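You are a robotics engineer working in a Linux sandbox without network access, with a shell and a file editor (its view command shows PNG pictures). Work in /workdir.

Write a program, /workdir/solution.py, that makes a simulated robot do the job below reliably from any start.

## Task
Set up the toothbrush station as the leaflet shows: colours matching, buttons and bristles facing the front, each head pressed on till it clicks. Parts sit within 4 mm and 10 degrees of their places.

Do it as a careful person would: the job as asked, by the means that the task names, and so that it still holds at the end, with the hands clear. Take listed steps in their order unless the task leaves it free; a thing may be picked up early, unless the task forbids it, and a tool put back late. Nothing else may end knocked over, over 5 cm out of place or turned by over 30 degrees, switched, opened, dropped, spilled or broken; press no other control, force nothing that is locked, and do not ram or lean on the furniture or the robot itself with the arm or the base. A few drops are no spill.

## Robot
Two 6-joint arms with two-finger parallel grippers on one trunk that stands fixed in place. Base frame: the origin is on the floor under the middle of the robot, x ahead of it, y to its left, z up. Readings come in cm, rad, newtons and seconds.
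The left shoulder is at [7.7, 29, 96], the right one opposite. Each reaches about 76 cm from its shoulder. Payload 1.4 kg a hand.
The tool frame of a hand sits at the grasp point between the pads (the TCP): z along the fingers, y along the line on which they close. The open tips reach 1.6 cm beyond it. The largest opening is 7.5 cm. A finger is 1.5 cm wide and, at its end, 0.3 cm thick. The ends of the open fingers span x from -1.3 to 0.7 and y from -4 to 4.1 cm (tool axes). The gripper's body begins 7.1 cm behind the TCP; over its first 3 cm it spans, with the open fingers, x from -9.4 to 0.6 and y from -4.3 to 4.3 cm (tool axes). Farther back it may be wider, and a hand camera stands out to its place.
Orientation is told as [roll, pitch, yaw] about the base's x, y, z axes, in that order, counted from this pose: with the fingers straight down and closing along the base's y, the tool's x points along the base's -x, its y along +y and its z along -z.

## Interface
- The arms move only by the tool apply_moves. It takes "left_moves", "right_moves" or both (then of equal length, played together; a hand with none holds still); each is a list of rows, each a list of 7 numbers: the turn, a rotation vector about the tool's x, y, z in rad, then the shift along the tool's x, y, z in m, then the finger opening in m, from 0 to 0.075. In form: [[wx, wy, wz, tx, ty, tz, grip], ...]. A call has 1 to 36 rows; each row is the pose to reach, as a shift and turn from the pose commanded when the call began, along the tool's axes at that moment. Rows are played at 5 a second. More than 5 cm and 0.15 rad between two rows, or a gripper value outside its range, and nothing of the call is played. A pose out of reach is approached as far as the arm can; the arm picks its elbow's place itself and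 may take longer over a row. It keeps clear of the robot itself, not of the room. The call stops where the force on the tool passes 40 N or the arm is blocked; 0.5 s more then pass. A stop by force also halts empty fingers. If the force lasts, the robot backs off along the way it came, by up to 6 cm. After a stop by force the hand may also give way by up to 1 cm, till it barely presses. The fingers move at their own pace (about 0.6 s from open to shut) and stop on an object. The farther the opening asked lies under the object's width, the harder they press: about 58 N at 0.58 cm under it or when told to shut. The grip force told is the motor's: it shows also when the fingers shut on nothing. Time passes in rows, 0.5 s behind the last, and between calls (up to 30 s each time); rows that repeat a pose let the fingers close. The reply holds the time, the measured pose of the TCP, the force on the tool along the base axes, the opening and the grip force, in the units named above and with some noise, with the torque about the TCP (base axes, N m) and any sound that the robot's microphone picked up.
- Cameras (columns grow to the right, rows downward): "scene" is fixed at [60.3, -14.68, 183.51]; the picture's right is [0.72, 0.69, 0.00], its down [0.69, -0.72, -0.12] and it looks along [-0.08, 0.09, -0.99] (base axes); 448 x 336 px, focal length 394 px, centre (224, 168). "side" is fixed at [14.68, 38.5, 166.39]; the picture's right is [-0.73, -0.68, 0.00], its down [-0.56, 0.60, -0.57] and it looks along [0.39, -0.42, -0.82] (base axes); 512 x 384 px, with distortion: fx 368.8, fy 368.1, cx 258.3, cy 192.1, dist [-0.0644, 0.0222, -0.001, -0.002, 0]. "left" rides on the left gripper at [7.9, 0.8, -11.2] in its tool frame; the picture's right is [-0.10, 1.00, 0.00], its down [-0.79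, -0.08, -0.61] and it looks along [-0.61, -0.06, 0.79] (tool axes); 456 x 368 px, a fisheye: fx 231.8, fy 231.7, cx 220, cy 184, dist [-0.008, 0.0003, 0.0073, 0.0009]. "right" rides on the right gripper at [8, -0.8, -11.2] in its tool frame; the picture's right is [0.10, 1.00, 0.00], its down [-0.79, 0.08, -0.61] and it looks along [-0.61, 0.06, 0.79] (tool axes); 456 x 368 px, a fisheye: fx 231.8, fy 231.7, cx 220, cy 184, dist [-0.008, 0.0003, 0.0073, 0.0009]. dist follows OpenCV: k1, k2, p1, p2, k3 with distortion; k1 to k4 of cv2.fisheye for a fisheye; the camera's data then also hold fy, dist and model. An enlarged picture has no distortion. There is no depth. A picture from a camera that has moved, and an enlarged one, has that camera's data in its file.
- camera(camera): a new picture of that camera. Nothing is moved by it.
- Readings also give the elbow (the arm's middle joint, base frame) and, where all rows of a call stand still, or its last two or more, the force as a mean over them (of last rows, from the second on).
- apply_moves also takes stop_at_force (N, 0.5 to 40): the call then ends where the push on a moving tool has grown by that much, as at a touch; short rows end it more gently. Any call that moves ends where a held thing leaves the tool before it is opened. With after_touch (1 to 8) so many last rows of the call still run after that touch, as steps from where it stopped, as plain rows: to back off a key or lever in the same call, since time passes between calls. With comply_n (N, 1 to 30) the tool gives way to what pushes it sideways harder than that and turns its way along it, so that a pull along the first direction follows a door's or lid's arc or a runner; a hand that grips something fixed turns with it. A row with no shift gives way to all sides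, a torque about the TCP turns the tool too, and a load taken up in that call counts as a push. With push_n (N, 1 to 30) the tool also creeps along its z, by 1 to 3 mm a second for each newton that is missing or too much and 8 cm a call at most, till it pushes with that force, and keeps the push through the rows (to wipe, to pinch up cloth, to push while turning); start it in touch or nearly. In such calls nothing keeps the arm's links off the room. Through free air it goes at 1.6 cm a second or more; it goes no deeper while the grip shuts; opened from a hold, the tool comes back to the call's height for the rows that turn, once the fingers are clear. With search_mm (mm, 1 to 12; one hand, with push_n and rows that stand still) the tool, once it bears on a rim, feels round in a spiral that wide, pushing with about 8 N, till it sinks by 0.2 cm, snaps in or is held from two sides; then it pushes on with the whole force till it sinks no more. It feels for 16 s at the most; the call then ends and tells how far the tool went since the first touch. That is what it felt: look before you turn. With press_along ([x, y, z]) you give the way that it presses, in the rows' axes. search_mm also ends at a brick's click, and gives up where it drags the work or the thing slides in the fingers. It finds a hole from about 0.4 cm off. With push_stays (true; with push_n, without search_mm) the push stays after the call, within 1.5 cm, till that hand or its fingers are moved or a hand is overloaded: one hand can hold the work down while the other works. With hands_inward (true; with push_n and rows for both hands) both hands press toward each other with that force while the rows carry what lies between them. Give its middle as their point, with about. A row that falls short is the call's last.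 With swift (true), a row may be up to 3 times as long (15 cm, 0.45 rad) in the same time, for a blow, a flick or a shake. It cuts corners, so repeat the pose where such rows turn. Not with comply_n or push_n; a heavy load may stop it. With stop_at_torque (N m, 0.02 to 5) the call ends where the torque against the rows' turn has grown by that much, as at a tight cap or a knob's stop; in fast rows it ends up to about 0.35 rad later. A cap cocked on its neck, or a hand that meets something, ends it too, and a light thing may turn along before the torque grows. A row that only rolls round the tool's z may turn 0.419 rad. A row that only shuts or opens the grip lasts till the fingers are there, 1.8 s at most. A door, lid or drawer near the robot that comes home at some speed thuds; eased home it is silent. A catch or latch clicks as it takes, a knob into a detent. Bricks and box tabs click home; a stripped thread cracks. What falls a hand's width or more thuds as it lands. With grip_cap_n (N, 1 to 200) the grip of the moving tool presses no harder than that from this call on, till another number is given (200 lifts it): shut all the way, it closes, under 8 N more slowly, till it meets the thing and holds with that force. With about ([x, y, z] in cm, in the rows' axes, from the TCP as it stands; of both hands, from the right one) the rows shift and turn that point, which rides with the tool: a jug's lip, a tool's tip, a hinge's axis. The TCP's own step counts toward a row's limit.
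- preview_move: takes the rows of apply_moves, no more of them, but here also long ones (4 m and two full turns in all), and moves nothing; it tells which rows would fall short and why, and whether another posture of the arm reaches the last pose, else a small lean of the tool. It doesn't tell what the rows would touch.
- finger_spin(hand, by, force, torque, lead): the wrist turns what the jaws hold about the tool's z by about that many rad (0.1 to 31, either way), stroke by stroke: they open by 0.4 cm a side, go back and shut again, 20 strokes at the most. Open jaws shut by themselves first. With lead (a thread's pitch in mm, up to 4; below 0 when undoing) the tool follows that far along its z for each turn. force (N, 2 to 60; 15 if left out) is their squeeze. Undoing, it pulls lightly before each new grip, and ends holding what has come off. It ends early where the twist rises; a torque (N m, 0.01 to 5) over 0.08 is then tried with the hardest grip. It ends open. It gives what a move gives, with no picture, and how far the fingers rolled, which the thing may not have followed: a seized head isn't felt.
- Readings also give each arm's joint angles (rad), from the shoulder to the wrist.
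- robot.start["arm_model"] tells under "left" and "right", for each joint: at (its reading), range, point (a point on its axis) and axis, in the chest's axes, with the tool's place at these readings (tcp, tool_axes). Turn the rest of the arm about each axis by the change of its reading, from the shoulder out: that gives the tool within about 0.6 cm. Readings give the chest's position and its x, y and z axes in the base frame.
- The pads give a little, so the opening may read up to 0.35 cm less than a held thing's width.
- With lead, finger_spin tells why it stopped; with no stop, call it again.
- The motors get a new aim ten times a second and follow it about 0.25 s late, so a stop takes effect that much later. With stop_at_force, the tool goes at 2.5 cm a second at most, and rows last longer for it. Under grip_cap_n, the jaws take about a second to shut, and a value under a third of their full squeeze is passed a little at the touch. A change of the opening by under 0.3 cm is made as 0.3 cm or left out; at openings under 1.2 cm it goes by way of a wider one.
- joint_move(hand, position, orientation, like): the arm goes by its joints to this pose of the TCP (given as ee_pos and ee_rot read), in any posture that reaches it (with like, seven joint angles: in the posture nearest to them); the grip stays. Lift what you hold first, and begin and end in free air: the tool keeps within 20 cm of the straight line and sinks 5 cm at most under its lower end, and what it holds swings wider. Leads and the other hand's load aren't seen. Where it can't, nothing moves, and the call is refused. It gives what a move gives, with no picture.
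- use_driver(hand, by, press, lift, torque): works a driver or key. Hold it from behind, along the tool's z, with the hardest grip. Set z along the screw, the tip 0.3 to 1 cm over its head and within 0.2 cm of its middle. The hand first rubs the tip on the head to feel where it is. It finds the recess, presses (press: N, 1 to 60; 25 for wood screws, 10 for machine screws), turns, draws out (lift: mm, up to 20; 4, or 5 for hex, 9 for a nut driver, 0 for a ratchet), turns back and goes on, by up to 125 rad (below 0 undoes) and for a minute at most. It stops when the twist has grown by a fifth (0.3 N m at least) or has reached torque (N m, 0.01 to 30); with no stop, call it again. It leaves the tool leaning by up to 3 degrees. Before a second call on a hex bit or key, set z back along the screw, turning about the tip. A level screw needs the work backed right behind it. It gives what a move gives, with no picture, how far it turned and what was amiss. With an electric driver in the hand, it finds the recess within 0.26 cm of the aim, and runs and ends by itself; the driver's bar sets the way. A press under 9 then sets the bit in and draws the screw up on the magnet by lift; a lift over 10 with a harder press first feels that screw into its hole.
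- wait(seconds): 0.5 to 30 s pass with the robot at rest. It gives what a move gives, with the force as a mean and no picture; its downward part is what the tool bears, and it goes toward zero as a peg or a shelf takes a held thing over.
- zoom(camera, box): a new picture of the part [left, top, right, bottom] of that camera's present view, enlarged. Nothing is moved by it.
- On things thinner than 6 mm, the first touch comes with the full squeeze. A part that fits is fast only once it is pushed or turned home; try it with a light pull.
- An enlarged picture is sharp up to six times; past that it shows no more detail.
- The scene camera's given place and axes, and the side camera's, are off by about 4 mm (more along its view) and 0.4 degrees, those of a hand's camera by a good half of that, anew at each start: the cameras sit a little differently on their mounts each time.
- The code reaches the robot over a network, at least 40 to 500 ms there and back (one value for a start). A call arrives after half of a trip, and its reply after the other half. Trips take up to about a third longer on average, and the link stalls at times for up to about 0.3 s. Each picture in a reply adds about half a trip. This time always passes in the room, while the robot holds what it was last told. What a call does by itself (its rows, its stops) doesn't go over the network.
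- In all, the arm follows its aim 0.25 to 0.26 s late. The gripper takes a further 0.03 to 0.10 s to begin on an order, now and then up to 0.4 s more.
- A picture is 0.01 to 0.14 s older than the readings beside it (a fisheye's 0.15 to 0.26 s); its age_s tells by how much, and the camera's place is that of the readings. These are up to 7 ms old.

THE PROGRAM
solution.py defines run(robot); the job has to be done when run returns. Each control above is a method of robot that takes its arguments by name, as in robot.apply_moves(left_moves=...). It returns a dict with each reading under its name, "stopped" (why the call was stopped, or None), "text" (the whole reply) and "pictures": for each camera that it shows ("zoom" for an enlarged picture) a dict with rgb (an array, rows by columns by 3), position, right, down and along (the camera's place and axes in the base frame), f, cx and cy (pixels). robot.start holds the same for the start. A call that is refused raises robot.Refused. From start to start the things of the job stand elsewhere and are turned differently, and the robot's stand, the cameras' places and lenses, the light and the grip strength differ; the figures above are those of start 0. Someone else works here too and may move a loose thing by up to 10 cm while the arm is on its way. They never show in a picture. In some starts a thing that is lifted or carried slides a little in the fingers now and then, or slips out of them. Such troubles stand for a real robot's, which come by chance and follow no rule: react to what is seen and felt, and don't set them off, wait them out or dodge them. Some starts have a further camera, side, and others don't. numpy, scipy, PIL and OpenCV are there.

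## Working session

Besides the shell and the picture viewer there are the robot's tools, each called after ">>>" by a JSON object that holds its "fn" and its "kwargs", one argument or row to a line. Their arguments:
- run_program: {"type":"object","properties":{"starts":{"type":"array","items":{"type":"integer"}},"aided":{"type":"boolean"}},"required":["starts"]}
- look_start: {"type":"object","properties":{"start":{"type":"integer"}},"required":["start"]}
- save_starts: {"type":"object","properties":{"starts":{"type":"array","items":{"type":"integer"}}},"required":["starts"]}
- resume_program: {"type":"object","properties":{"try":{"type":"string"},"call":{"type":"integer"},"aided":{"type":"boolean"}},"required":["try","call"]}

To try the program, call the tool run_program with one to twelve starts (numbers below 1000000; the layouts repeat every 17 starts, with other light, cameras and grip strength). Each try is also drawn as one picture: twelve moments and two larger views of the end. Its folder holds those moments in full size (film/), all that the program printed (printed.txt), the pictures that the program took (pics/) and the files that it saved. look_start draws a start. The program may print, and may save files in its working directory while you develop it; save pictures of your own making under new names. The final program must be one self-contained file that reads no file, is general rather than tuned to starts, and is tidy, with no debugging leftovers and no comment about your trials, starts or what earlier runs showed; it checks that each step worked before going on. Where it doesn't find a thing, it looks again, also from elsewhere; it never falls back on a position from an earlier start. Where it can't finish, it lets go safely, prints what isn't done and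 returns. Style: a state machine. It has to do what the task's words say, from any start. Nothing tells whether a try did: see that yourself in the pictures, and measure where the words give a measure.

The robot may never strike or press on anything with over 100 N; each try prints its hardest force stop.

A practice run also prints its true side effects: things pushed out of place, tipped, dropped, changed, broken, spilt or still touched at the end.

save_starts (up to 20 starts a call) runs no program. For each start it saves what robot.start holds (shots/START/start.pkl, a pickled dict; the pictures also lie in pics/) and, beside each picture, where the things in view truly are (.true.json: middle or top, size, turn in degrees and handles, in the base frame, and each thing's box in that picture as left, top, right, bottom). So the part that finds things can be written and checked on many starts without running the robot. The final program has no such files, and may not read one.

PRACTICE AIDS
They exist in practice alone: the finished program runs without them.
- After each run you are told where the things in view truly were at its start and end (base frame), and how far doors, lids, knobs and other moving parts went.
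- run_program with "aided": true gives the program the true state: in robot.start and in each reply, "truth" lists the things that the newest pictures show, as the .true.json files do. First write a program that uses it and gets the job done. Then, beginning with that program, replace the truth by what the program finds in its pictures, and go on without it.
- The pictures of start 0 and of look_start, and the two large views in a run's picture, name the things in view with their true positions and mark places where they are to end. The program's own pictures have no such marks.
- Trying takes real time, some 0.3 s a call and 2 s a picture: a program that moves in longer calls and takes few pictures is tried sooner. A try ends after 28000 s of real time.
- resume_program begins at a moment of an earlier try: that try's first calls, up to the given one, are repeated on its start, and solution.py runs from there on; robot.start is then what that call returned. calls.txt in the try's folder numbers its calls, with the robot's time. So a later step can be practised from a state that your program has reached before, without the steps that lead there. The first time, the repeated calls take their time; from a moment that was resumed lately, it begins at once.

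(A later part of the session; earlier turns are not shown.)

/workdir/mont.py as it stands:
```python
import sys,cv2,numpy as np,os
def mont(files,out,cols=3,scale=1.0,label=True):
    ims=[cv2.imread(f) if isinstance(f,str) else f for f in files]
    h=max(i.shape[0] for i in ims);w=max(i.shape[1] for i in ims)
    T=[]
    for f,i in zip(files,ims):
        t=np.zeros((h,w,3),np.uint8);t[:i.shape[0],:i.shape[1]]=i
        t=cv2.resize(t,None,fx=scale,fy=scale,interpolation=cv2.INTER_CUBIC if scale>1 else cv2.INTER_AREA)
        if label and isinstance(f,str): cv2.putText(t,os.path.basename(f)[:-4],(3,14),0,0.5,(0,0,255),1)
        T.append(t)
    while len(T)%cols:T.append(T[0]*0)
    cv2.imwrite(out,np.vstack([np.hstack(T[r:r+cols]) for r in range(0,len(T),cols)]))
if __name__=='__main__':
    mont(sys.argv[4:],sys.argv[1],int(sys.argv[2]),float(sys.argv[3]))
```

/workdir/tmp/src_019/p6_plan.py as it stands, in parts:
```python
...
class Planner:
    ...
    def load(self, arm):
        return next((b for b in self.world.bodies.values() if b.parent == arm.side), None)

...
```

```bash
cd /workdir; cat src/pa_task.py; cat dev.py; cat x5.py; cat lg.sh
```

```text
# ---------------------------------------------------------------------- task

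HOVER = 1.3
RETRY_OFFSETS = [(0, 0, 0), (0, 0, 0), (0.15, 0, 0), (-0.15, 0, 0), (0, 0.15, 0), (0, -0.15, 0)]
MOST_TRIES, MOST_SEARCHES, MOST_SETBACKS = 10, 10, 40


class State(enum.Enum):
    SURVEY = enum.auto()
    CHOOSE = enum.auto()
    SEARCH = enum.auto()
    PLAN = enum.auto()
    FETCH = enum.auto()
    STAGE = enum.auto()
    CARRY = enum.auto()
    ALIGN = enum.auto()
    INSERT = enum.auto()
    PRESS = enum.auto()
    RELEASE = enum.auto()
    REVIEW = enum.auto()
    RECOVER = enum.auto()
    FINISH = enum.auto()
    END = enum.auto()


class Job:
    """A part and its seat, a point in the axes of its base. The part is free of the base from the
    height clear above the seat, and is guided by it below the height mouth."""

    def __init__(self, name, kind, colour, base, seat, clear, mouth):
        self.part = Body(name, kind, PART_SHAPES[kind](colour), colour)
        self.name, self.kind, self.base, self.seat = name, kind, base, seat
        self.clear, self.mouth = clear, mouth
        self.turn_cost = np.where((YAWS == 0) | (kind not in FACED), 0,
                                  6 + 0.05 * abs(YAWS) if kind == "handle" else np.inf)
        self.tries = self.searches = self.snags = 0
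        self.checked, self.last_seen = True, None


def leaflet_steps(socket_colours):
    """The jobs in the leaflet's order: handles, rings, heads, timer, beaker."""
    def in_station(name, kind, colour, hole):
        return Job(name, kind, colour, "station", hole - WELL_DEPTH * EZ, WELL_DEPTH + 0.1, WELL_DEPTH + 0.1)

    def on_handle(kind, own_colour, colour, seat, mouth):
        return Job("%s for the %s handle" % (kind, colour), kind, own_colour, colour + " handle", seat * EZ,
                   SHAFT_TIP - seat, mouth - seat)
    return [[in_station(c + " handle", "handle", c, hole) for c, hole in zip(socket_colours, SOCKETS)],
            [on_handle("ring", c, c, SHOULDER, COLLAR_TOP) for c in socket_colours],
            [on_handle("head", "pale", c, COLLAR_TOP, SHAFT_TIP) for c in socket_colours],
            [in_station("timer", "timer", "purple", WELLS["timer"])],
            [in_station("beaker", "beaker", "blue", WELLS["beaker"])]]


class Task(Worker):
    """The state machine. Each state is a method that returns the next state; a setback in any
    of them leads to RECOVER."""

    def __init__(self, robot):
        super().__init__(robot)
        self.steps, self.jobs, self.reviewed = [], [], False
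        self.job = self.arm = self.grasp = self.stopover = None
        self.yaw, self.cameras, self.misses = 0, [], 0

    def run(self):
        state, setbacks = State.SURVEY, 0
        while state is not State.END:
            try:
                state = getattr(self, state.name.lower())()
            except Setback as setback:
                print("Setback:", setback)
                setbacks += 1
                state = (State.RECOVER if setbacks < MOST_SETBACKS
                         else State.FINISH if setbacks < MOST_SETBACKS + 3 else State.END)
        left = [job.name for job in self.jobs if not self.done(job)] if self.jobs else ["everything"]
        print("Not done: " + ", ".join(left) if left else "The station is set up.")

    # ---- how things stand

    def goal(self, job, yaw=0.0):
        return Pose(self.world.pose(job.base).out(job.seat), self.world.pose("station").R @ yawed(yaw))

    def found(self, job):
        return job.name in self.world.bodies and job.part.sure

    def present_yaw(self, job):
        return heading(self.goal(job).R.T @ self.world.pose(job.name).R[:, 0])

    def misfit(self, job):
        """How far (cm) a part's foot is beside and above its seat, and its tilt (degrees)."""
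        miss = self.goal(job).inverse() @ self.world.pose(job.name)
        return norm(miss.p[:2]), miss.p[2], angle_between(miss.axis, EZ)

    def seated(self, job):
        if not self.found(job) or job.part.parent != job.base:
            return False
        beside, above, tilt = self.misfit(job)
        return np.hypot(beside, above) < 0.3 and tilt < 7

    def yaws(self, job):
        """The turns from the front of a handle and of the head that is clicked on it and turns with it."""
        heads = [other for other in self.jobs if other.kind == "head" and other.base == job.name]
        return np.array([self.present_yaw(each) for each in [job] + list(filter(self.seated, heads))])

    def done(self, job):
        if job.kind != "handle" or not self.seated(job):
            return self.seated(job)
        return abs(self.yaws(job)).max() < 6 or abs(self.yaws(job).mean()) < 2.5

    def engaged(self, job):
        """Whether a part is in its socket or on its shaft."""
        beside, above, tilt = self.misfit(job)
        return beside < 0.35 and above < job.mouth - 0.4 and tilt < 12

    def lose(self, job):
        job.last_seen = self.world.middle(job.name)
        self.world.forget(job.name)

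    # ---- finding

    def survey(self):
        if not self.find_station():
            return State.FINISH
        self.go_round()
        self.map_table()
        self.steps = leaflet_steps(self.world.bodies["station"].colour)
        self.jobs = sum(self.steps, [])
        for job in sorted(self.jobs, key=lambda job: -WIDTH[job.kind]):
            self.spot(job.part)
        return State.CHOOSE

    def choose(self):
        """What is in a hand comes first, then what is not found, then a look at earlier steps."""
        due = self.due()
        for self.arm in self.arms.values():
            load = self.planner.load(self.arm)
            if load:
                self.job = next(job for job in self.jobs if job.part is load)
                return State.CARRY if self.job in due and self.grips(self.arm, load) else State.STAGE
        lacking = [job for job in self.jobs if not self.found(job)]
        if lacking:
            self.job = min(lacking, key=lambda job: job.name not in self.world.bodies)
            return State.SEARCH
        for job in self.jobs:
            job.last_seen = self.world.middle(job.name)
            job.checked &= bool(due) or self.reviewed
        self.reviewed = not due
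        self.job = next((job for job in self.jobs if not job.checked), None)
        return State.REVIEW if self.job else State.PLAN if due else State.FINISH

    def due(self):
        """The open jobs of the first step that is not done."""
        for step in self.steps:
            if not all(self.done(job) for job in step):
                return [job for job in step if not self.done(job) and job.base in self.world.bodies]
        return []

    def search(self):
        """Makes sure of a part. If it is not where it seemed, looks at its seat and round about."""
        job, world = self.job, self.world
        if job.name in world.bodies:
            if self.examine(job.name):
                job.searches, job.checked = 0, True
                return State.CHOOSE
            self.dismiss(job)
        job.searches += 1
        if job.searches > MOST_SEARCHES:
            return State.FINISH
        if job.searches % 4 == 1 and job.base in world.bodies and job.last_seen is not None:
            if norm(job.last_seen - self.goal(job).p) < 14:
                job.part.sure = False
                world.put(job.part, job.base, world.pose(job.base).inverse() @ self.goal(job), RATTLE)
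                return State.SEARCH
        if job.searches % 2 == 0 or not self.album:
            if job.last_seen is not None and job.searches % 4 != 0:
                self.go_about(job.last_seen, 0.04 * job.searches)
            else:
                self.go_round(0.02 * job.searches)
        self.spot(job.part)
        return State.CHOOSE

    def dismiss(self, job):
        """Gives up the place where a part seemed to be."""
        self.mirages.setdefault(job.name, []).append(self.world.middle(job.name))
        self.world.forget(job.name)

    def review(self):
        """Looks once more at a part that is in place."""
        self.examine(self.job.name)
        self.job.checked = True
        return State.CHOOSE

    # ---- moving a part

    def plan(self):
        """Chooses the next move: straight to a seat, by way of the table, or of a part in the way."""
        world, due = self.world, sorted(self.due(), key=lambda job: self.world.middle(job.name)[0] // 4)
        moves = []
        for job in due:
            move = self.planner.transfer(job.part, self.goal(job), job.turn_cost, self.free_spots(), job.clear + HOVER)
            moves += [(job, move)] if move else []
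            if move and move[2] is None:
                break
        moves = moves or self.way_out(due[0])
        if moves:
            self.job, (self.arm, self.grasp, self.stopover) = moves[-1]
            self.job.tries += 1
        if any(job.tries > MOST_TRIES or job.snags > MOST_TRIES for job in self.jobs):
            return State.FINISH
        return State.FETCH if moves else State.CHOOSE

    def way_out(self, job):
        """For a job with no move: by turns looks at its part again, clears the way, and seeks it elsewhere."""
        job.snags += 1
        if job.snags % 4 == 0:
            self.dismiss(job)
        job.part.sure = job.snags % 4 > 1
        return self.clearing_moves(job) if job.snags % 4 == 3 else []

    def clearing_moves(self, job):
        """A move that takes the nearest loose part out of the way of a job, as a list."""
        place, spots = self.world.middle(job.name), self.free_spots()
        loose = [other for other in self.jobs if other is not job and other.base == "station" and not self.done(other)]
        for other in sorted(loose, key=lambda other: norm(self.world.middle(other.name) - place)):
            if norm(self.world.middle(other.name) - place) < 20:
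                move = self.planner.transfer(other.part, self.goal(other), other.turn_cost,
                                             spots[norm(spots - place) > 22], other.clear + HOVER, aside=True)
                if move:
                    return [(other, move)]
        return []

    def fetch(self):
        """Takes a part. One that is in place already and needs only a push or a small turn stays there."""
        job, arm = self.job, self.arm
        self.album, self.mirages, self.misses, self.sounds = [], {}, 0, ""
        in_place = (self.stopover is None and job.part.parent == job.base and self.engaged(job)
                    and abs(self.present_yaw(job)) < 20)
        self.take(arm, job.part, self.grasp)
        if in_place:
            self.yaw, self.cameras = self.wanted_yaw(job), [arm]
            self.glide(arm, self.holding(job.part, self.goal(job, self.yaw), self.misfit(job)[1] + 0.1), 0.4)
            return State.INSERT
        self.glide(arm, arm.hand().shifted(LIFT * EZ), 0.7)
        self.see(arm, [job.name])
        if not self.grips(arm, job.part):
            raise Setback("the %s has slipped" % job.name)
        return State.CARRY if self.stopover is None else State.STAGE

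    def wanted_yaw(self, job):
        """The turn at which to leave a part: if a head is askew on its handle, they share the error."""
        yaws = self.yaws(job)
        return yaws[0] - yaws.mean() if job.kind in FACED else yaws[0]

    def stage(self):
        stopover, self.stopover = self.stopover, None
        if stopover is None:
            stopover = self.planner.resting_place(self.arm, self.job.part, self.free_spots())
        if stopover is None:
            raise Setback("there is no place for the %s" % self.job.name)
        self.put_down(self.arm, self.job.part, stopover)
        return State.CHOOSE

    def carry(self):
        """Brings the part above its seat, and the other hand's camera to watch."""
        job, arm = self.job, self.arm
        costs = job.turn_cost + self.planner.stance_cost(
            arm, job.part, self.holding(job.part, self.goal(job, YAWS)), WIDTH[job.kind] + RELEASE, job.clear + HOVER)
        if self.misses >= len(RETRY_OFFSETS) or not np.isfinite(costs).any():
            return State.STAGE
        self.yaw = YAWS[costs.argmin()] + self.wanted_yaw(job) * (job.kind in FACED)
        self.travel(arm, arm.joints_for(self.holding(job.part, self.goal(job, self.yaw), job.clear + HOVER)))
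        watched = self.watch(arm, self.goal(job).p + (job.clear + 0.5) * EZ, [job.name, job.base])
        self.cameras = [arm] + [self.planner.other(arm)] * watched
        return State.ALIGN

    def sight(self):
        """Measures the part and its base with the cameras at hand. Returns the part's matches."""
        job, world = self.job, self.world
        points = np.vstack([star(self.goal(job).p + job.mouth * EZ, 3), world.pose(job.name).out(job.part.skin)])
        return [self.see(arm, [job.name, job.base], 0.5, points)[0] for arm in self.cameras]

    def align(self):
        job, arm = self.job, self.arm
        for _ in range(4):
            before = self.holding(job.part, self.goal(job, self.yaw), job.clear + HOVER - 0.3)
            matches = self.sight()
            after = self.holding(job.part, self.goal(job, self.yaw), job.clear + HOVER - 0.3)
            if not self.grips(arm, job.part) or job.base not in self.world.bodies:
                raise Setback("the %s has slipped" % job.name)
            steady = norm(before.to(after)[:3]) < 0.15 and norm(arm.hand().to(after)[:3]) < 0.4
            if steady and any(match.ok for match in matches):
                return State.INSERT
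            self.glide(arm, after, 0.5)
        self.misses += 1
        return State.INSERT if any(match.ok for match in matches) else State.CARRY

    def insert(self):
        job, arm = self.job, self.arm
        seat = self.goal(job, self.yaw).shifted(RETRY_OFFSETS[self.misses % len(RETRY_OFFSETS)])
        if not self.engaged(job):
            if job.clear > job.mouth:
                self.glide(arm, self.holding(job.part, seat, job.mouth + 1.0), 0.4)
            self.aim_down(arm, job.part, seat, job.mouth)
        height = self.lower(arm, job.part, seat, job.mouth, -0.1)
        if job.kind == "head" and height < job.mouth - 0.4:
            return State.PRESS
        if height < 0.5:
            return State.RELEASE
        self.misses += 1
        self.glide(arm, self.holding(job.part, seat, job.clear + HOVER), 0.4)
        self.unsettle(job.base)
        return State.ALIGN if self.misses < len(RETRY_OFFSETS) else State.STAGE

    def unsettle(self, base):
        """A handle that was touched may have moved in its socket."""
        for job in self.jobs:
            if job.name == base:
                job.checked = False
                self.world.loosen(base, spread([0.06, 0.06, 0], [0.2, 0.2, 1.5]))

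    def press(self):
        self.push_home(self.arm, self.job.part, self.goal(self.job))
        return State.RELEASE

    def release(self):
        """Lets the part go on its seat, and looks how it sits. A head that has not clicked sits higher."""
        job, part = self.job, self.job.part
        proud = job.kind == "head" and not self.clicked()
        rest = self.goal(job, self.present_yaw(job)).shifted(0.7 * proud * EZ)
        play = 0.08 if job.base == "station" else 0.03
        self.let_go(self.arm, part, job.base, rest, spread([play, play, 0.06 + 0.3 * proud], [0.5, 0.5, 2.5]))
        self.unsettle(job.base)
        part.sure = any(match.ok for match in self.sight()) and part.sure
        return State.CHOOSE

    # ---- ending

    def recover(self):
        """Sees what the hands still hold, and takes them clear."""
        self.stopover = None
        for arm in self.arms.values():
            self.stay(arm, 4)
            load = self.planner.load(arm)
            if load and arm.opening < 0.3:
                self.lose(next(job for job in self.jobs if job.part is load))
            if "station" in self.world.bodies:
                self.withdraw(arm)
            if arm.opening < 0.3:
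                self.set_grip(arm, 2.0)
        return State.CHOOSE if self.jobs else State.SURVEY

    def finish(self):
        """Puts down what is still held, and takes the hands away."""
        for arm in self.arms.values():
            load = self.planner.load(arm)
            place = load and self.planner.resting_place(arm, load, self.free_spots())
            if place:
                self.put_down(arm, load, place)
            self.park(arm)
        return State.END


def run(robot):
    Task(robot).run()

import pickle,time,traceback
np.set_printoptions(precision=2,suppress=True,linewidth=250)
LOG=open('log.txt','w'); STATE={'call':0,'pic':0,'truth':None,'t0':time.time(),'data':None,'M':{}}
def say(*a): print(*a,file=LOG,flush=True)
def short(n):
    w=n.split(); return w[0]+'-'+w[3][0] if len(w)>3 else w[0][0]+'H' if len(w)==2 else n
class Tap:
    def __init__(s,r): s.r=r; s.start=r.start; s.Refused=r.Refused
    def __getattr__(s,k):
        def f(**kw):
            r=getattr(s.r,k)(**kw); STATE['call']+=1; STATE['reply']=r
            if 'truth' in r and r.get('pictures'): STATE['truth']=r['truth']
            if k=='zoom': STATE['data']=r['pictures']['zoom']
            if k in('apply_moves','wait'):
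                h='left' if 'left_moves' in kw else 'right'; rows=kw.get(h+'_moves',[[0]*7])
                extra={a:b for a,b in r.items() if not a.startswith(('left_','right_','chest','stopped in')) and 'allow a turn' not in a and a not in('t','text','pictures','stopped','truth')}
                say('  #%d t%.0f %s n%d d%.2f g%.2f'%(STATE['call'],r['t'],h[0],len(rows),100*norm(np.array(rows[-1][3:6])),100*rows[-1][6]),{a:b for a,b in kw.items() if 'moves' not in a} or '',np.array(r[h+'_ee_pos']),'F',np.array(r[h+'_force']),'op',r[h+'_opening'],r[h+'_grasp_force'],('STOP '+r['stopped'][:75]) if r['stopped'] else '',extra or '',('TEXT '+r['text'][-200:].replace('\n',' | ')) if 'click' in r['text'] or 'thud' in r['text'] else '')
            return r
        return f
def snapshot(W):
    return dict(arms={h:(a.q.copy(),a.errors.copy(),a.opening) for h,a in W.arms.items()},cov=W.cov.astype(np.float32),slots=dict(W.slots),bodies=[(b.name,b.kind,b.colour,b.parent,b.local.p.copy(),b.local.R.copy(),b.sure) for b in W.bodies.values()])
_mi=Match.__init__
def _m_init(s,middle=None,information=None,pull=None,edges=(),good=(),blended=(),whole=1,surprise=0.0):
    _mi(s,middle,information,pull,edges,good,blended,whole,surprise); k=np.logical_or(good,np.logical_not(blended))
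    s.edges,s.good,s.surprise=(edges[k],good[k],surprise) if len(edges) else ((),(),0)
Match.__init__=_m_init
TN={'handle':'toothbrush handle','ring':'name ring','head':'brush head','timer':'sand timer','beaker':'rinsing beaker'}
def versus(W,n):
    T=STATE['truth']; b=W.bodies.get(n)
    if not T or b is None or b.kind not in TN: return ''
    T=T['things'] if isinstance(T,dict) else T
    for t in T:
        if t['name']=='toothbrush station': STATE['st']=np.array(t['centre'])+(0,0,1.5)
    c=[t for t in T if t['name']==TN[b.kind]]
    if 'st' not in STATE or not c: return ''
    m=W.pose('station').into(W.middle(n))+STATE['st']; t=min(c,key=lambda t:norm(np.array(t['centre'])-m)); P=W.pose('station').inverse()@W.pose(n)
    return 'T%s yaw %.0f/%.0f tilt %.0f/%.0f'%(np.round(10*(m-t['centre'])).astype(int),heading(P.R[:,0]),wrapped(t['yaw']+90),angle_between(P.axis,EZ),t['tilt'])
_wm=World.measure
def _measure(self,picture,arm,name,*a,**k):
    e=self.eye(arm); m=_wm(self,picture,arm,name,*a,**k); name=='fingers' and say('fingers',arm.side,'%.2f/%.1f/%d'%(m.quality,m.surprise,len(m.edges)),(arm.eye_in_hand()@arm.mount.inverse()).p); e2=picture.eye; picture.eye=e
    if len(m.edges): m.px=picture.project(m.edges.place)
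    picture.eye=e2; STATE['M'][name]=m; return m
World.measure=_measure
_look=Rig.look
def _l(self,arm,points):
    p=_look(self,arm,points); STATE['pic']+=1; p.number=STATE['pic']
    d={k:v for k,v in STATE['data'].items() if k!='rgb'}
    pickle.dump((arm.side,STATE['call'],d,snapshot(self.world),STATE['truth']),open('s%03d.pkl'%p.number,'wb')); cv2.imwrite('s%03d.png'%p.number,STATE['data']['rgb'][:,:,::-1])
    return p
Rig.look=_l
_rm=Rig.measure
def _m(self,arm,p,names,*a,**k):
    W=self.world; before=arm.hand(); mid={n:W.middle(n)-W.pose('station').p for n in names if n in W.bodies and 'station' in W.bodies}
    STATE['M']=M={}; out=_rm(self,arm,p,names,*a,**k); d=before.to(arm.hand())
    say('v%03d #%d'%(p.number,STATE['call']),arm.side[0],'f%d'%p.f,'hand %.2f %.2f'%(norm(d[:3]),np.degrees(norm(d[3:]))),' '.join('%s%s:%.2f/%.0f/%d'%('*'*(n in names),short(n),m.quality,m.surprise,len(m.edges)) for n,m in M.items() if len(m.edges) or n in names),' '.join('%s d%s %s'%(short(n),np.round(10*(W.middle(n)-W.pose('station').p-c),1),versus(W,n)) for n,c in mid.items() if n in W.bodies and n not in('station','board')))
    im=cv2.resize(np.uint8(np.clip(p.rgb[:,:,::-1]*255,0,255)),None,fx=1.5,fy=1.5,interpolation=cv2.INTER_CUBIC)
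    for m in M.values():
        for u,g in zip(getattr(m,'px',()),m.good):
            cv2.circle(im,tuple(np.round(((u+.5)*1.5-.5)*16).astype(int)),16,((0,255,0) if m.ok else (255,255,0)) if g else (0,0,255),-1,cv2.LINE_AA,4)
    cv2.imwrite('v%03d.jpg'%p.number,im); return out
Rig.measure=_m
_send=Rig.send; FORCES=[]
def _s(self,arm,rows,**how):
    cmd=arm.solve(arm.chain(arm.told)[0]@rows[-1]); _send(self,arm,rows,**how); r=STATE['reply']; h=arm.side
    FORCES.append((STATE['call'],h,cmd,arm.q.copy(),r[h+'_force'],r.get(h+'_mean force'),r[h+'_torque'],r['stopped'])); return r
Rig.send=_s
def _wrap(name):
    f=getattr(Task,name)
    def g(self):
        say('== %s'%name.upper(),'#%d'%STATE['call'],short(self.job.name) if self.job and name not in('choose','plan','finish') else '','cpu%.0f real%.0f'%(time.process_time(),time.time()-STATE['t0'])) if name!='choose' else 0
        try: r=f(self)
        except Setback as e: say('!!!! SETBACK',e); raise
        W=self.world; j=self.job
        if name=='plan' and r is State.FETCH:
            G=self.grasp; say('   plan',short(j.name),self.arm.side,'h%.1f p%.0f y%.0f'%(G.p[2],np.degrees(np.arctan2(norm(G.axis[:2]),-G.axis[2])),heading(G.R[:,1])-90),self.stopover and (self.stopover.p,self.stopover.axis))
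        if name in('survey','search'):
            for b in W.parts():
                if name=='survey' or b is j.part: say('   ',short(b.name),b.sure,W.middle(b.name),W.pose(b.name).axis,W.pose(b.name).R[:,0])
        if name=='survey':
            for n in('table','station','board','leaflet'):
                if n in W.bodies: say('   ',n,W.pose(n).p,heading(W.pose(n).R[:,1])-90)
        if name in('align','insert','press','release') and j.name in W.bodies: say('   misfit',np.array(self.misfit(j)),10*self.offset(j.part,self.goal(j)),'doubt %.2f'%(10*W.doubt(j.name,j.base,W.pose(j.name).p)),self.sounds,j.part.sure)
        if name=='fetch': say('   held',(j.part.local.inverse()).p,'planned',self.grasp.p,np.degrees(self.grasp.to(j.part.local.inverse())[3:]))
        if name=='review':
            say('   ',short(j.name),self.done(j),j.name in W.bodies and (np.array(self.misfit(j)),self.yaws(j)))
        return r
    setattr(Task,name,g)
for _st in State:
    if _st is not State.END: _wrap(_st.name.lower())
_nudge=Worker.nudge
def _n(self,arm,hand,**how):
    r=_nudge(self,arm,hand,**how); b=self.planner.load(arm)
    if b: say('      off',10*(self.world.pose(b.name).p-(hand@b.local).p),'rot',np.degrees(hand.to(arm.hand())[3:]))
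    return r
Worker.nudge=_n
_run=run
def run(robot):
    pickle.dump(dict(robot.start),open('start.pkl','wb'))
    try: _run(Tap(robot))
    except Exception: say(traceback.format_exc()); raise
    finally: pickle.dump(FORCES,open('forces.pkl','wb')); say('real',time.time()-STATE['t0'],'cpu',time.process_time())
MOST_SETBACKS=6
#!/bin/bash
# lg.sh folder : short log
grep -v "^  #\|^      off" $1/log.txt | sed -E 's/ [a-zA-Z-]+:[0-9.]+\/[0-9]+\/[0-9]+//g' | cut -c1-${2:-190}
```

```bash
cd /workdir; ./lg.sh runs/020_start1 170 | head -220
```

```text
== SURVEY #0  cpu1 real0
fingers left 1.00/1.9/100 [ 0.4  -0.09  0.11]
v002 #4 l f212 hand 0.37 1.07 *board:0.87/3/60 
fingers right 1.00/0.9/100 [ 0.15 -0.09 -0.11]
v004 #8 r f212 hand 0.12 1.64 *board:1.00/5/52 
v005 #10 r f212 hand 0.49 0.24 *station:1.00/2/53 
v006 #11 r f377 hand 0.00 0.00 *station:1.00/12/96 
v007 #13 r f212 hand 0.32 0.90 *station:1.00/3/29 
v008 #14 r f445 hand 0.14 0.19 *station:1.00/4/25 
v009 #16 r f212 hand 0.20 0.29 *station:0.96/3/69 
v010 #17 r f411 hand 0.07 0.12 *station:0.97/5/110 
v011 #19 r f212 hand 0.09 0.17 *station:0.99/2/77 
v012 #20 r f437 hand 0.00 0.00 *station:0.00/0/0 
v013 #22 r f212 hand 0.17 0.50 *station:1.00/2/32 
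v014 #23 r f394 hand 0.00 0.00 *station:1.00/8/23 
v015 #26 l f212 hand 0.07 0.82 *station:1.00/2/71 
v016 #27 l f372 hand 0.00 0.00 *station:0.98/8/124 
v016 #27 l f372 hand 0.09 0.13 *board:0.97/7/38 
v017 #29 l f212 hand 0.35 1.44 *station:0.98/3/57 
v018 #30 l f436 hand 0.01 0.03 *station:0.83/2/41 
v019 #32 l f212 hand 0.47 0.69 *station:0.92/4/71 
v020 #33 l f420 hand 0.05 0.12 *station:0.97/5/120 
v021 #35 l f212 hand 0.20 0.32 *station:0.92/3/76 
v022 #36 l f435 hand 0.00 0.00 *station:0.00/0/0 
v023 #38 l f212 hand 0.36 0.40 *station:1.00/4/55 
v024 #39 l f390 hand 0.03 0.18 *station:0.92/6/36 
    beaker False [ 66.27 -30.01  76.36] [-0.99  0.14  0.  ] [-0.08 -0.59 -0.8 ]
    tH False [46.99 36.8  76.69] [ 1.   -0.01  0.  ] [ 0.    0.83 -0.56]
    pH False [47.13 30.85 76.49] [1.   0.05 0.  ] [ 0. -0. -1.]
    yH False [48.   41.05 79.34] [-0.68 -0.43  0.59] [-0.55  0.83 -0.03]
    timer False [ 35.14 -25.96  77.9 ] [0. 0. 1.] [ 0.96 -0.29 -0.  ]
    ring-t False [41.37 -9.3  76.35] [-0.34 -0.29  0.9 ] [ 0.94 -0.03  0.34]
    ring-p False [53.7  -8.88 75.96] [0. 0. 1.] [-0.63  0.77  0.  ]
    ring-y False [46.91 42.14 76.9 ] [0.08 1.   0.  ] [-0.99  0.08 -0.14]
    head-t False [ 41.4  -15.58  78.35] [0. 0. 1.] [-0.03  1.    0.  ]
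    head-p False [ 47.29 -15.6   78.3 ] [0. 0. 1.] [-1.   -0.02 -0.  ]
    head-y False [ 53.83 -15.55  77.96] [0. 0. 1.] [-0.81  0.58  0.  ]
    table [ 0.    0.   73.46] -0.0007801966700924368
    station [46.81  9.36 77.57] 1.1430595986121261
    board [47.24  9.34 74.66] 0.9803433279962235
    leaflet [66.67  7.67 73.45] -7.019656290823505
== SEARCH #39 tH cpu32 real69
v025 #41 l f373 hand 0.23 0.74 *tH:0.84/1/150 tH d[-2.  -0.3 -1.5] T[-5  0  3] yaw -113/0 tilt 91/90
    tH True [46.87 36.8  76.54] [ 1.    0.02 -0.01] [-0.   -0.05 -1.  ]
== SEARCH #41 pH cpu35 real79
v026 #43 l f385 hand 0.35 0.67 *pH:0.98/2/175 pH d[ 0.7 -2.7  0.4] T[-2  0  2] yaw -120/0 tilt 92/90
    pH True [47.05 30.59 76.5 ] [ 1.    0.02 -0.01] [-0.01 -0.05 -1.  ]
== SEARCH #43 yH cpu37 real83
v027 #45 l f437 hand 0.34 0.52 *yH:0.73/3/84 yH d[ -0.7   9.6 -12.9] T[  8 -10  17] yaw -98/0 tilt 120/90
v028 #48 l f467 hand 0.09 0.60 *yH:0.09/3/93 yH d[ 0.4 -0.1 -0.2] T[  8 -10  16] yaw -98/0 tilt 120/90
v029 #51 r f1106 hand 0.55 0.46 *yH:0.77/6/127 yH d[ 14.8 -14.4 -12.6] T[ 21 -25   3] yaw -54/0 tilt 109/90
    yH True [49.36 40.43 76.77] [ 0.69  0.65 -0.32] [ 0.58 -0.76 -0.29]
== SEARCH #51 ring-t cpu46 real104
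v030 #53 r f1109 hand 0.16 0.10 *ring-t:1.00/3/64 ring-t d[-1.4 -2.  -2. ] T[-7 -2  3] yaw 0/0 tilt 1/0
    ring-t True [41.3  -9.41 76.15] [-0.01  0.01  1.  ] [1.   0.02 0.01]
== SEARCH #53 ring-p cpu47 real107
v031 #55 r f1073 hand 0.28 0.32 *ring-p:0.98/1/63 ring-p d[ 0.7 -1.2  1. ] T[-2  1  1] yaw 129/0 tilt 0/0
    ring-p True [53.65 -9.   76.09] [-0.01  0.    1.  ] [-0.63  0.77 -0.01]
== SEARCH #55 ring-y cpu48 real110
v032 #58 l f1033 hand 0.09 0.05 *ring-y:1.00/3/26 ring-y d[  4.4  -0.9 -14. ] T[  1 512  -5] yaw 180/0 tilt 90/0
v033 #60 l f1240 hand 0.00 0.00 *ring-y:0.00/0/0 ring-y d[0. 0. 0.] T[  1 512  -5] yaw 180/0 tilt 90/0
    ring-y True [47.31 42.06 75.59] [-0.01  1.    0.01] [-0.99 -0.01 -0.14]
== SEARCH #61 yH cpu49 real117
v034 #63 l f406 hand 0.21 0.70 *yH:0.04/1/97 yH d[ 0.5 -0.  -0.3] T[ 22 -25   2] yaw -53/0 tilt 109/90
    yH False [49.76 42.46 77.51] [ 0.68  0.45 -0.58] [ 0.62 -0.78  0.12]
== SEARCH #63 yH cpu55 real125
v035 #65 l f450 hand 0.12 0.12 *yH:0.14/5/78 yH d[ 0. -0. -0.] T[26 -5  9] yaw -52/0 tilt 126/90
v036 #68 r f212 hand 0.29 0.20 *station:0.92/3/86 
v037 #69 r f421 hand 0.03 0.18 *station:0.96/7/147 
v037 #69 r f421 hand 0.01 0.08 *board:1.00/1/46 
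v038 #71 r f212 hand 0.09 0.07 *station:1.00/2/36 
v039 #72 r f435 hand 0.12 0.25 *station:0.86/4/21 
v040 #74 r f212 hand 0.05 0.42 *station:0.97/3/66 
v041 #75 r f418 hand 0.11 0.15 *station:0.98/5/106 
v042 #77 r f212 hand 0.22 0.55 *station:0.96/3/79 
v043 #78 r f464 hand 0.00 0.00 *station:0.00/0/0 
v044 #80 r f212 hand 0.11 0.24 *station:1.00/2/30 
v045 #81 r f426 hand 0.05 0.11 *station:1.00/4/22 
v046 #84 l f212 hand 0.15 0.25 *station:0.85/2/85 
v047 #85 l f445 hand 0.00 0.00 *station:0.99/12/154 
v047 #85 l f445 hand 0.02 0.23 *board:0.98/3/41 
v048 #87 l f212 hand 0.17 0.17 *station:1.00/2/58 
v049 #88 l f424 hand 0.03 0.09 *station:0.86/3/35 
v050 #90 l f212 hand 0.20 0.39 *station:0.97/2/80 
v051 #91 l f456 hand 0.11 0.43 *station:0.94/3/137 
v052 #93 l f212 hand 0.14 0.25 *station:0.92/2/78 
v053 #94 l f435 hand 0.15 0.34 *station:0.00/0/0 
v054 #96 l f212 hand 0.12 0.20 *station:1.00/1/63 
v055 #97 l f429 hand 0.03 0.15 *station:0.93/4/44 
    yH False [46.75 43.17 76.23] [1. 0. 0.] [ 0.   -0.71 -0.71]
== SEARCH #97 yH cpu74 real169
v056 #99 l f384 hand 0.19 0.36 *yH:0.95/3/176 yH d[ 0.9 -2.3  5.7] T[-1  0  0] yaw -98/0 tilt 91/90
    yH True [46.82 42.99 76.83] [ 1.    0.01 -0.  ] [-0.   -0.08 -1.  ]
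== SEARCH #99 head-t cpu76 real174
v057 #102 r f714 hand 0.15 0.69 *head-t:0.90/1/104 head-t d[ 1.3  3.5 -1.3] T[ 2  4 -1] yaw -174/4 tilt 2/0
v058 #104 r f727 hand 0.09 0.47 *head-t:0.79/2/120 head-t d[-0.4 -3.7  1.4] T[2 1 0] yaw -175/4 tilt 1/0
    head-t True [ 41.48 -15.61  78.67] [ 0.   -0.01  1.  ] [-0.99 -0.1   0.  ]
== SEARCH #104 head-p cpu80 real184
v059 #106 r f711 hand 0.16 0.37 *head-p:0.95/1/125 head-p d[ 1.9 -0.1  1.2] T[2 0 0] yaw -10/-8 tilt 1/0
    head-p True [ 47.47 -15.6   78.73] [ 0.01 -0.01  1.  ] [ 0.99 -0.16 -0.01]
== SEARCH #106 head-y cpu83 real189
v060 #108 r f686 hand 0.24 0.93 *head-y:0.98/1/96 head-y d[-3.1  0.7  5. ] T[2 1 0] yaw 14/10 tilt 1/0
v061 #110 r f662 hand 0.20 0.48 *head-y:0.97/3/118 head-y d[-0.1  0.  -0.3] T[2 1 0] yaw 11/10 tilt 1/0
    head-y True [ 53.54 -15.49  78.8 ] [-0.    0.01  1.  ] [0.98 0.2  0.  ]
== SEARCH #110 timer cpu86 real196
v062 #112 r f647 hand 0.18 0.37 *timer:0.60/2/65 timer d[ 2.8 -0.  -1.8] T[5 3 0] yaw -17/-145 tilt 5/0
v063 #114 r f710 hand 0.19 0.48 *timer:0.60/2/67 timer d[-2.1 -6.5  0.4] T[ 2 -4  0] yaw -17/-145 tilt 6/0
v064 #117 l f768 hand 0.24 0.33 *timer:0.75/1/52 timer d[-2.7  2.9 -0.4] T[ 0 -1  0] yaw -17/-145 tilt 2/0
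    timer True [ 34.91 -26.31  77.99] [-0.01 -0.03  1.  ] [ 0.96 -0.29  0.  ]
== SEARCH #117 beaker cpu88 real204
v065 #120 r f600 hand 0.07 0.07 *beaker:0.73/3/112 beaker d[ -3.6   6.  -13.3] T[  4   4 -14] yaw -87/177 tilt 85/89
    beaker True [ 65.92 -29.44  75.29] [ 0.99 -0.06  0.1 ] [ 0.05 -0.61 -0.79]
== PLAN #120  cpu89 real208
   plan tH left h5.7 p75 y20 None
== FETCH #120 tH cpu92 real212
v066 #123 l f445 hand 0.13 0.31 *tH:0.98/1/223 tH d[ 0. -0. -0.] T[-1  0  0] yaw -99/0 tilt 91/90
v067 #126 l f373 hand 0.06 0.17 *tH:0.79/1/141 tH d[-0. -0. -0.] T[-1  0  0] yaw -99/0 tilt 91/90
v068 #132 l f408 hand 0.10 0.09 *tH:0.75/1/126 tH d[-0.5  0.3 -0.7] T[0 0 1] yaw -94/0 tilt 90/90
   held [-1.   -0.37  5.62] planned [-0.92 -0.33  5.66] [-0.18  0.49 -0.49]
== CARRY #132 tH cpu94 real223
== ALIGN #134 tH cpu97 real232
v069 #135 l f318 hand 0.28 0.28 *station:0.94/3/53 *tH:0.93/1/112 tH d[ 0.7 -2.1 -2.5] T[0 0 0] yaw 0/-1 tilt 1/1
v070 #136 r f584 hand 0.29 0.25 *station:1.00/3/170 *tH:0.92/1/118 tH d[0.7 0.1 0. ] T[0 0 0] yaw 0/-1 tilt 1/1
   misfit [0.13 2.95 0.91] [-0.99  1.08 29.51] doubt 0.47  True
== INSERT #136 tH cpu98 real234
   misfit [0.1  0.03 0.44] [0.36 0.92 0.28] doubt 0.86  True
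== RELEASE #150 tH cpu98 real243
v071 #154 l f455 hand 0.07 0.07 *station:0.00/0/0 *tH:0.97/1/209 tH d[ 0.6 -0.2  0.2] T[ 0 -1  1] yaw 1/0 tilt 0/0
v072 #155 r f691 hand 0.04 0.01 *station:1.00/2/205 *tH:0.93/1/107 tH d[0.6 0.1 0.1] T[ 0 -1  1] yaw 1/0 tilt 0/0
   misfit [0.1  0.02 0.15] [ 0.97 -0.14  0.22] doubt 0.74  True
== PLAN #155  cpu99 real247
   plan pH left h4.4 p70 y10 None
== FETCH #155 pH cpu100 real248
v073 #158 l f433 hand 0.11 0.15 *pH:0.99/1/217 pH d[-0.  0. -0.] T[-1  0  0] yaw -96/0 tilt 90/90
v074 #161 l f372 hand 0.13 0.11 *pH:0.94/3/145 pH d[0. 0. 0.] T[-1  0  0] yaw -96/0 tilt 90/90
v075 #165 l f392 hand 0.07 0.09 *pH:0.99/5/81 pH d[2.7 0.4 0.4] T[-1  0 -1] yaw -105/0 tilt 91/89
   held [-0.21 -0.04  4.47] planned [-0.28 -0.05  4.4 ] [ 0.26 -1.52 -0.34]
== CARRY #165 pH cpu103 real261
== ALIGN #167 pH cpu111 real281
v076 #168 l f317 hand 0.07 0.12 *station:1.00/1/29 *pH:0.78/1/74 pH d[ 0.3 -0.3 -0.1] T[ 1 -2  0] yaw 0/0 tilt 1/1
v077 #169 r f577 hand 0.18 0.13 *station:0.99/2/176 *pH:0.93/2/107 pH d[0.2 0.3 0.1] T[ 1 -1  0] yaw 0/0 tilt 1/1
   misfit [0.32 3.08 1.01] [ 2.36  1.96 30.81] doubt 0.55  True
== INSERT #169 pH cpu112 real283
   misfit [0.17 0.02 0.31] [0.03 1.72 0.18] doubt 0.86  True
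== RELEASE #193 pH cpu112 real300
v078 #197 l f459 hand 0.04 0.08 *station:0.00/0/0 *pH:0.98/1/212 pH d[ 0.2 -0.4  0.2] T[-1 -1  1] yaw 0/0 tilt 0/0
v079 #198 r f681 hand 0.02 0.03 *station:1.00/1/206 *pH:0.98/2/107 pH d[0.8 0.1 0.2] T[ 0 -1  1] yaw 0/0 tilt 0/0
   misfit [0.1  0.04 0.09] [ 0.95 -0.12  0.37] doubt 0.58  True
== PLAN #198  cpu113 real305
   plan yH left h5.7 p75 y10 None
== FETCH #198 yH cpu114 real306
v080 #201 l f437 hand 0.25 0.12 *yH:0.97/2/225 yH d[ 0.1 -0.   0. ] T[-1  0  0] yaw -95/0 tilt 90/90
v081 #204 l f374 hand 0.25 0.16 *yH:0.92/4/183 yH d[-0.  0.  0.] T[-1  0  0] yaw -95/0 tilt 90/90
v082 #210 l f398 hand 0.06 0.15 *yH:0.96/1/136 yH d[ 0.5  0.3 -0. ] T[-1  1  1] yaw -95/0 tilt 90/90
   held [-0.89 -0.16  5.89] planned [-0.96 -0.17  5.66] [ 0.06 -0.58 -0.54]
== CARRY #210 yH cpu117 real322
!!!! SETBACK stopped in row 7 (left hand): the held thing left the tool; the commanded pose is now the measured one
== RECOVER #211 yH cpu122 real332
== SEARCH #215 yH cpu122 real335
v083 #218 r f212 hand 0.18 0.11 *station:0.96/1/53 
v084 #219 r f805 hand 0.09 0.07 *station:1.00/2/57 
v085 #221 r f212 hand 0.20 0.54 *station:1.00/2/59 
v086 #222 r f618 hand 0.14 0.30 *station:0.94/3/66 
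!!!! SETBACK the right arm did not get where it was sent
== RECOVER #223 yH cpu124 real345
== SEARCH #225 yH cpu124 real346
!!!! SETBACK the right arm did not get where it was sent
== RECOVER #226 yH cpu124 real347
== SEARCH #228 yH cpu124 real348
v087 #230 r f212 hand 0.14 0.27 *station:0.96/2/57 
v088 #231 r f849 hand 0.09 0.08 *station:1.00/2/51 
v089 #233 r f212 hand 0.23 0.82 *station:0.92/4/62 
v090 #234 r f825 hand 0.12 0.06 *station:0.96/9/79 
v091 #237 l f212 hand 0.15 0.50 *station:1.00/2/56 
v092 #238 l f414 hand 0.04 0.16 *station:0.97/3/62 
v093 #241 l f212 hand 0.15 0.39 *station:0.98/3/44 
v094 #242 l f405 hand 0.05 0.15 *station:0.82/4/40 
    yH False [51.75 36.49 76.87] [ 1.   -0.06  0.  ] [-0.06 -0.99 -0.09]
== SEARCH #242 yH cpu130 real365
v095 #244 l f394 hand 0.09 0.22 *yH:0.92/1/103 yH d[ 1.2 -0.1 -1.8] T[0 0 0] yaw 92/-8 tilt 96/94
v096 #246 l f411 hand 0.12 0.41 *yH:0.98/1/186 yH d[-0.7 -0.2 -0.4] T[ 0  0 -1] yaw 92/-8 tilt 95/94
    yH True [51.79 36.46 76.64] [ 1.   -0.02 -0.08] [-0.03  0.78 -0.62]
== PLAN #246  cpu133 real374
   plan yH left h6.3 p100 y-50 (array([54.13, 28.32, 76.41]), array([-0.08,  1.  ,  0.  ]))
== FETCH #246 yH cpu134 real375
v097 #248 l f473 hand 0.07 0.08 *yH:0.89/2/186 yH d[ 0.1  0.2 -0. ] T[ 0  0 -1] yaw 91/-8 tilt 94/94
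v098 #251 l f414 hand 0.09 0.06 *yH:0.91/2/151 yH d[-0.1 -0.  -0.1] T[ 0  0 -1] yaw 91/-8 tilt 95/94
v099 #257 l f458 hand 0.01 0.03 *yH:0.93/1/127 yH d[-0.1  0.2  0.3] T[ 1 -1  1] yaw 92/-8 tilt 95/95
   held [-0.55  0.64  6.07] planned [-0.58  0.69  6.34] [ 0.55  0.39 -0.41]
== STAGE #257 yH cpu135 real385
!!!! SETBACK stopped in row 19 (left hand): the held thing left the tool; the commanded pose is now the measured one
== RECOVER #258 yH cpu135 real388
== SEARCH #262 yH cpu135 real390
!!!! SETBACK the right arm did not get where it was sent
== RECOVER #264 yH cpu136 real393
== SEARCH #267 yH cpu136 real395
v100 #269 r f212 hand 0.35 0.44 *station:0.98/4/64 
v101 #270 r f616 hand 0.04 0.12 *station:0.98/3/50 
v102 #272 r f212 hand 0.29 0.54 *station:0.96/4/45 
v103 #273 r f607 hand 0.04 0.20 *station:0.98/2/46 
v104 #276 l f212 hand 0.18 0.48 *station:0.98/4/57 
v105 #277 l f345 hand 0.03 0.09 *station:0.98/2/62 
v106 #279 l f212 hand 0.21 0.60 *station:0.87/3/75 
v107 #280 l f392 hand 0.05 0.19 *station:0.00/0/0 
    yH False [52.41 35.41 76.06] [0.02 1.   0.  ] [ 0.6  -0.01 -0.8 ]
== SEARCH #280 yH cpu141 real411
v108 #282 l f388 hand 0.16 0.13 *yH:0.90/3/181 yH d[2.1 5.8 4.1] T[ 0 -3  0] yaw 1/89 tilt 90/90
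    yH True [52.59 35.92 76.46] [0.01 1.   0.  ] [ 0.09 -0.   -1.  ]
== PLAN #282  cpu143 real415
   plan yH left h5.9 p65 y0 None
== FETCH #282 yH cpu144 real416
v109 #284 l f421 hand 0.13 0.14 *yH:0.98/2/220 yH d[ 0.   0.4 -0. ] T[ 0 -2  0] yaw 4/89 tilt 90/90
v110 #287 l f356 hand 0.13 0.13 *yH:0.99/3/188 yH d[ 0.2 -0.2 -0.3] T[ 0 -2  0] yaw 5/89 tilt 90/90
v111 #293 l f377 hand 0.02 0.03 *yH:0.98/2/124 yH d[-0.1  0.3  0.6] T[ 0 -3  1] yaw 2/89 tilt 89/89
   held [-0.87 -0.09  5.71] planned [-1.03  0.    5.88] [-0.03 -0.16  5.4 ]
== CARRY #293 yH cpu145 real426
!!!! SETBACK stopped in row 9 (left hand): the held thing left the tool; the commanded pose is now the measured one
== FINISH #294  cpu150 real437
v112 #297 l f278 hand 0.16 0.12 *yH:0.00/0/53 yH d[1.  1.2 0.7] T[-142    1  -58] yaw 169/0 tilt 90/0
real 450.4009575843811 cpu 151.318506227
```

```bash
cd /workdir; python3 mont.py tmp/m.png 3 1 shots/11/pics/*scene.png shots/1/pics/*scene.png shots/8/pics/*scene.png shots/3/pics/*scene.png shots/5/pics/*scene.png shots/10/pics/*scene.png; ls shots/11/pics; python3 - <<'E'
import pickle,numpy as np
for s in range(17):
    d=pickle.load(open(f'/workdir/shots/{s}/start.pkl','rb'))
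    print(s,d['left_ee_pos'],d['right_ee_pos'],d['left_elbow'],d['right_elbow'],list(d['pictures']),d['pictures']['scene']['position'])
E
```

```text
000_left.json
000_left.png
000_left.true.json
000_right.json
000_right.png
000_right.true.json
000_scene.json
000_scene.png
000_scene.true.json
000_side.json
000_side.png
000_side.true.json
0 [31.12, 12.14, 97.92] [25.69, -46.55, 101.91] [13.81, 25.3, 121.4] [9.6, -32.49, 122.31] ['scene', 'right', 'left', 'side'] [ 60.3  -14.68 183.51]
1 [35.63, 26.18, 97.84] [28.41, -42.0, 97.73] [14.8, 28.99, 121.51] [10.0, -31.79, 122.31] ['scene', 'right', 'left', 'side'] [ 12.16  34.55 214.58]
2 [22.28, 50.37, 97.8] [28.9, -41.5, 97.63] [8.69, 32.59, 122.3] [10.3, -31.81, 122.31] ['scene', 'right', 'left', 'side'] [ 53.3    1.36 190.95]
3 [34.17, 26.46, 99.97] [27.04, -4.65, 97.86] [13.41, 29.2, 121.81] [13.5, -22.49, 121.01] ['scene', 'right', 'left', 'side'] [  1.42   1.86 148.44]
4 [31.5, 11.54, 97.86] [25.83, -46.14, 97.82] [14.31, 24.8, 121.2] [9.4, -32.32, 122.29] ['scene', 'right', 'left', 'side'] [-25.62  39.67 116.34]
5 [34.18, 21.72, 102.75] [28.92, -41.35, 97.79] [13.0, 28.2, 121.9] [10.18, -31.69, 122.29] ['scene', 'right', 'left', 'side'] [-22.61  47.39 153.28]
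6 [31.48, 24.06, 101.12] [28.79, -41.53, 97.8] [11.2, 28.9, 122.2] [10.21, -31.81, 122.3] ['scene', 'right', 'left', 'side'] [  2.     0.85 148.78]
7 [26.39, 45.98, 97.67] [25.71, -46.4, 97.88] [9.59, 32.3, 122.28] [9.4, -32.27, 122.29] ['scene', 'right', 'left', 'side'] [-36.57  48.36 113.36]
8 [31.1, 12.33, 97.87] [25.88, -46.15, 102.44] [13.71, 25.41, 121.52] [9.51, -32.31, 122.28] ['scene', 'right', 'left', 'side'] [ 32.29 -40.1  178.15]
9 [30.95, 13.15, 97.86] [26.2, -45.92, 97.83] [13.28, 25.8, 121.6] [9.6, -32.3, 122.31] ['scene', 'right', 'left', 'side'] [ 21.56  11.71 178.52]
10 [29.49, 15.8, 97.86] [27.14, -44.06, 97.57] [11.3, 27.3, 122.09] [9.61, -32.01, 122.31] ['scene', 'right', 'left', 'side'] [ 20.54   9.53 181.31]
11 [32.71, 22.43, 97.85] [27.04, -3.5, 97.94] [12.49, 28.39, 122.01] [13.9, -21.78, 120.7] ['scene', 'right', 'left', 'side'] [ 29.07  26.48 176.13]
12 [24.01, 48.44, 102.44] [27.89, -43.77, 97.77] [9.21, 32.61, 122.28] [10.1, -32.11, 122.32] ['scene', 'right', 'left', 'side'] [ 38.14 -10.41 187.28]
13 [32.0, 23.17, 101.87] [28.9, -41.85, 97.61] [11.99, 28.7, 122.12] [10.2, -31.81, 122.3] ['scene', 'right', 'left', 'side'] [  1.96   0.34 148.69]
14 [30.65, 13.28, 101.53] [26.9, -44.28, 97.61] [13.29, 25.79, 121.6] [9.51, -32.0, 122.31] ['scene', 'right', 'left', 'side'] [-28.89  46.   114.19]
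15 [30.62, 13.66, 100.39] [25.81, -46.45, 97.74] [13.0, 25.99, 121.69] [9.39, -32.3, 122.3] ['scene', 'right', 'left', 'side'] [ 93.9  -42.08 165.88]
16 [29.89, 14.88, 97.86] [25.69, -46.23, 97.71] [12.01, 26.8, 121.99] [9.41, -32.29, 122.3] ['scene', 'right', 'left', 'side'] [ 48.31 -33.   180.28]
```

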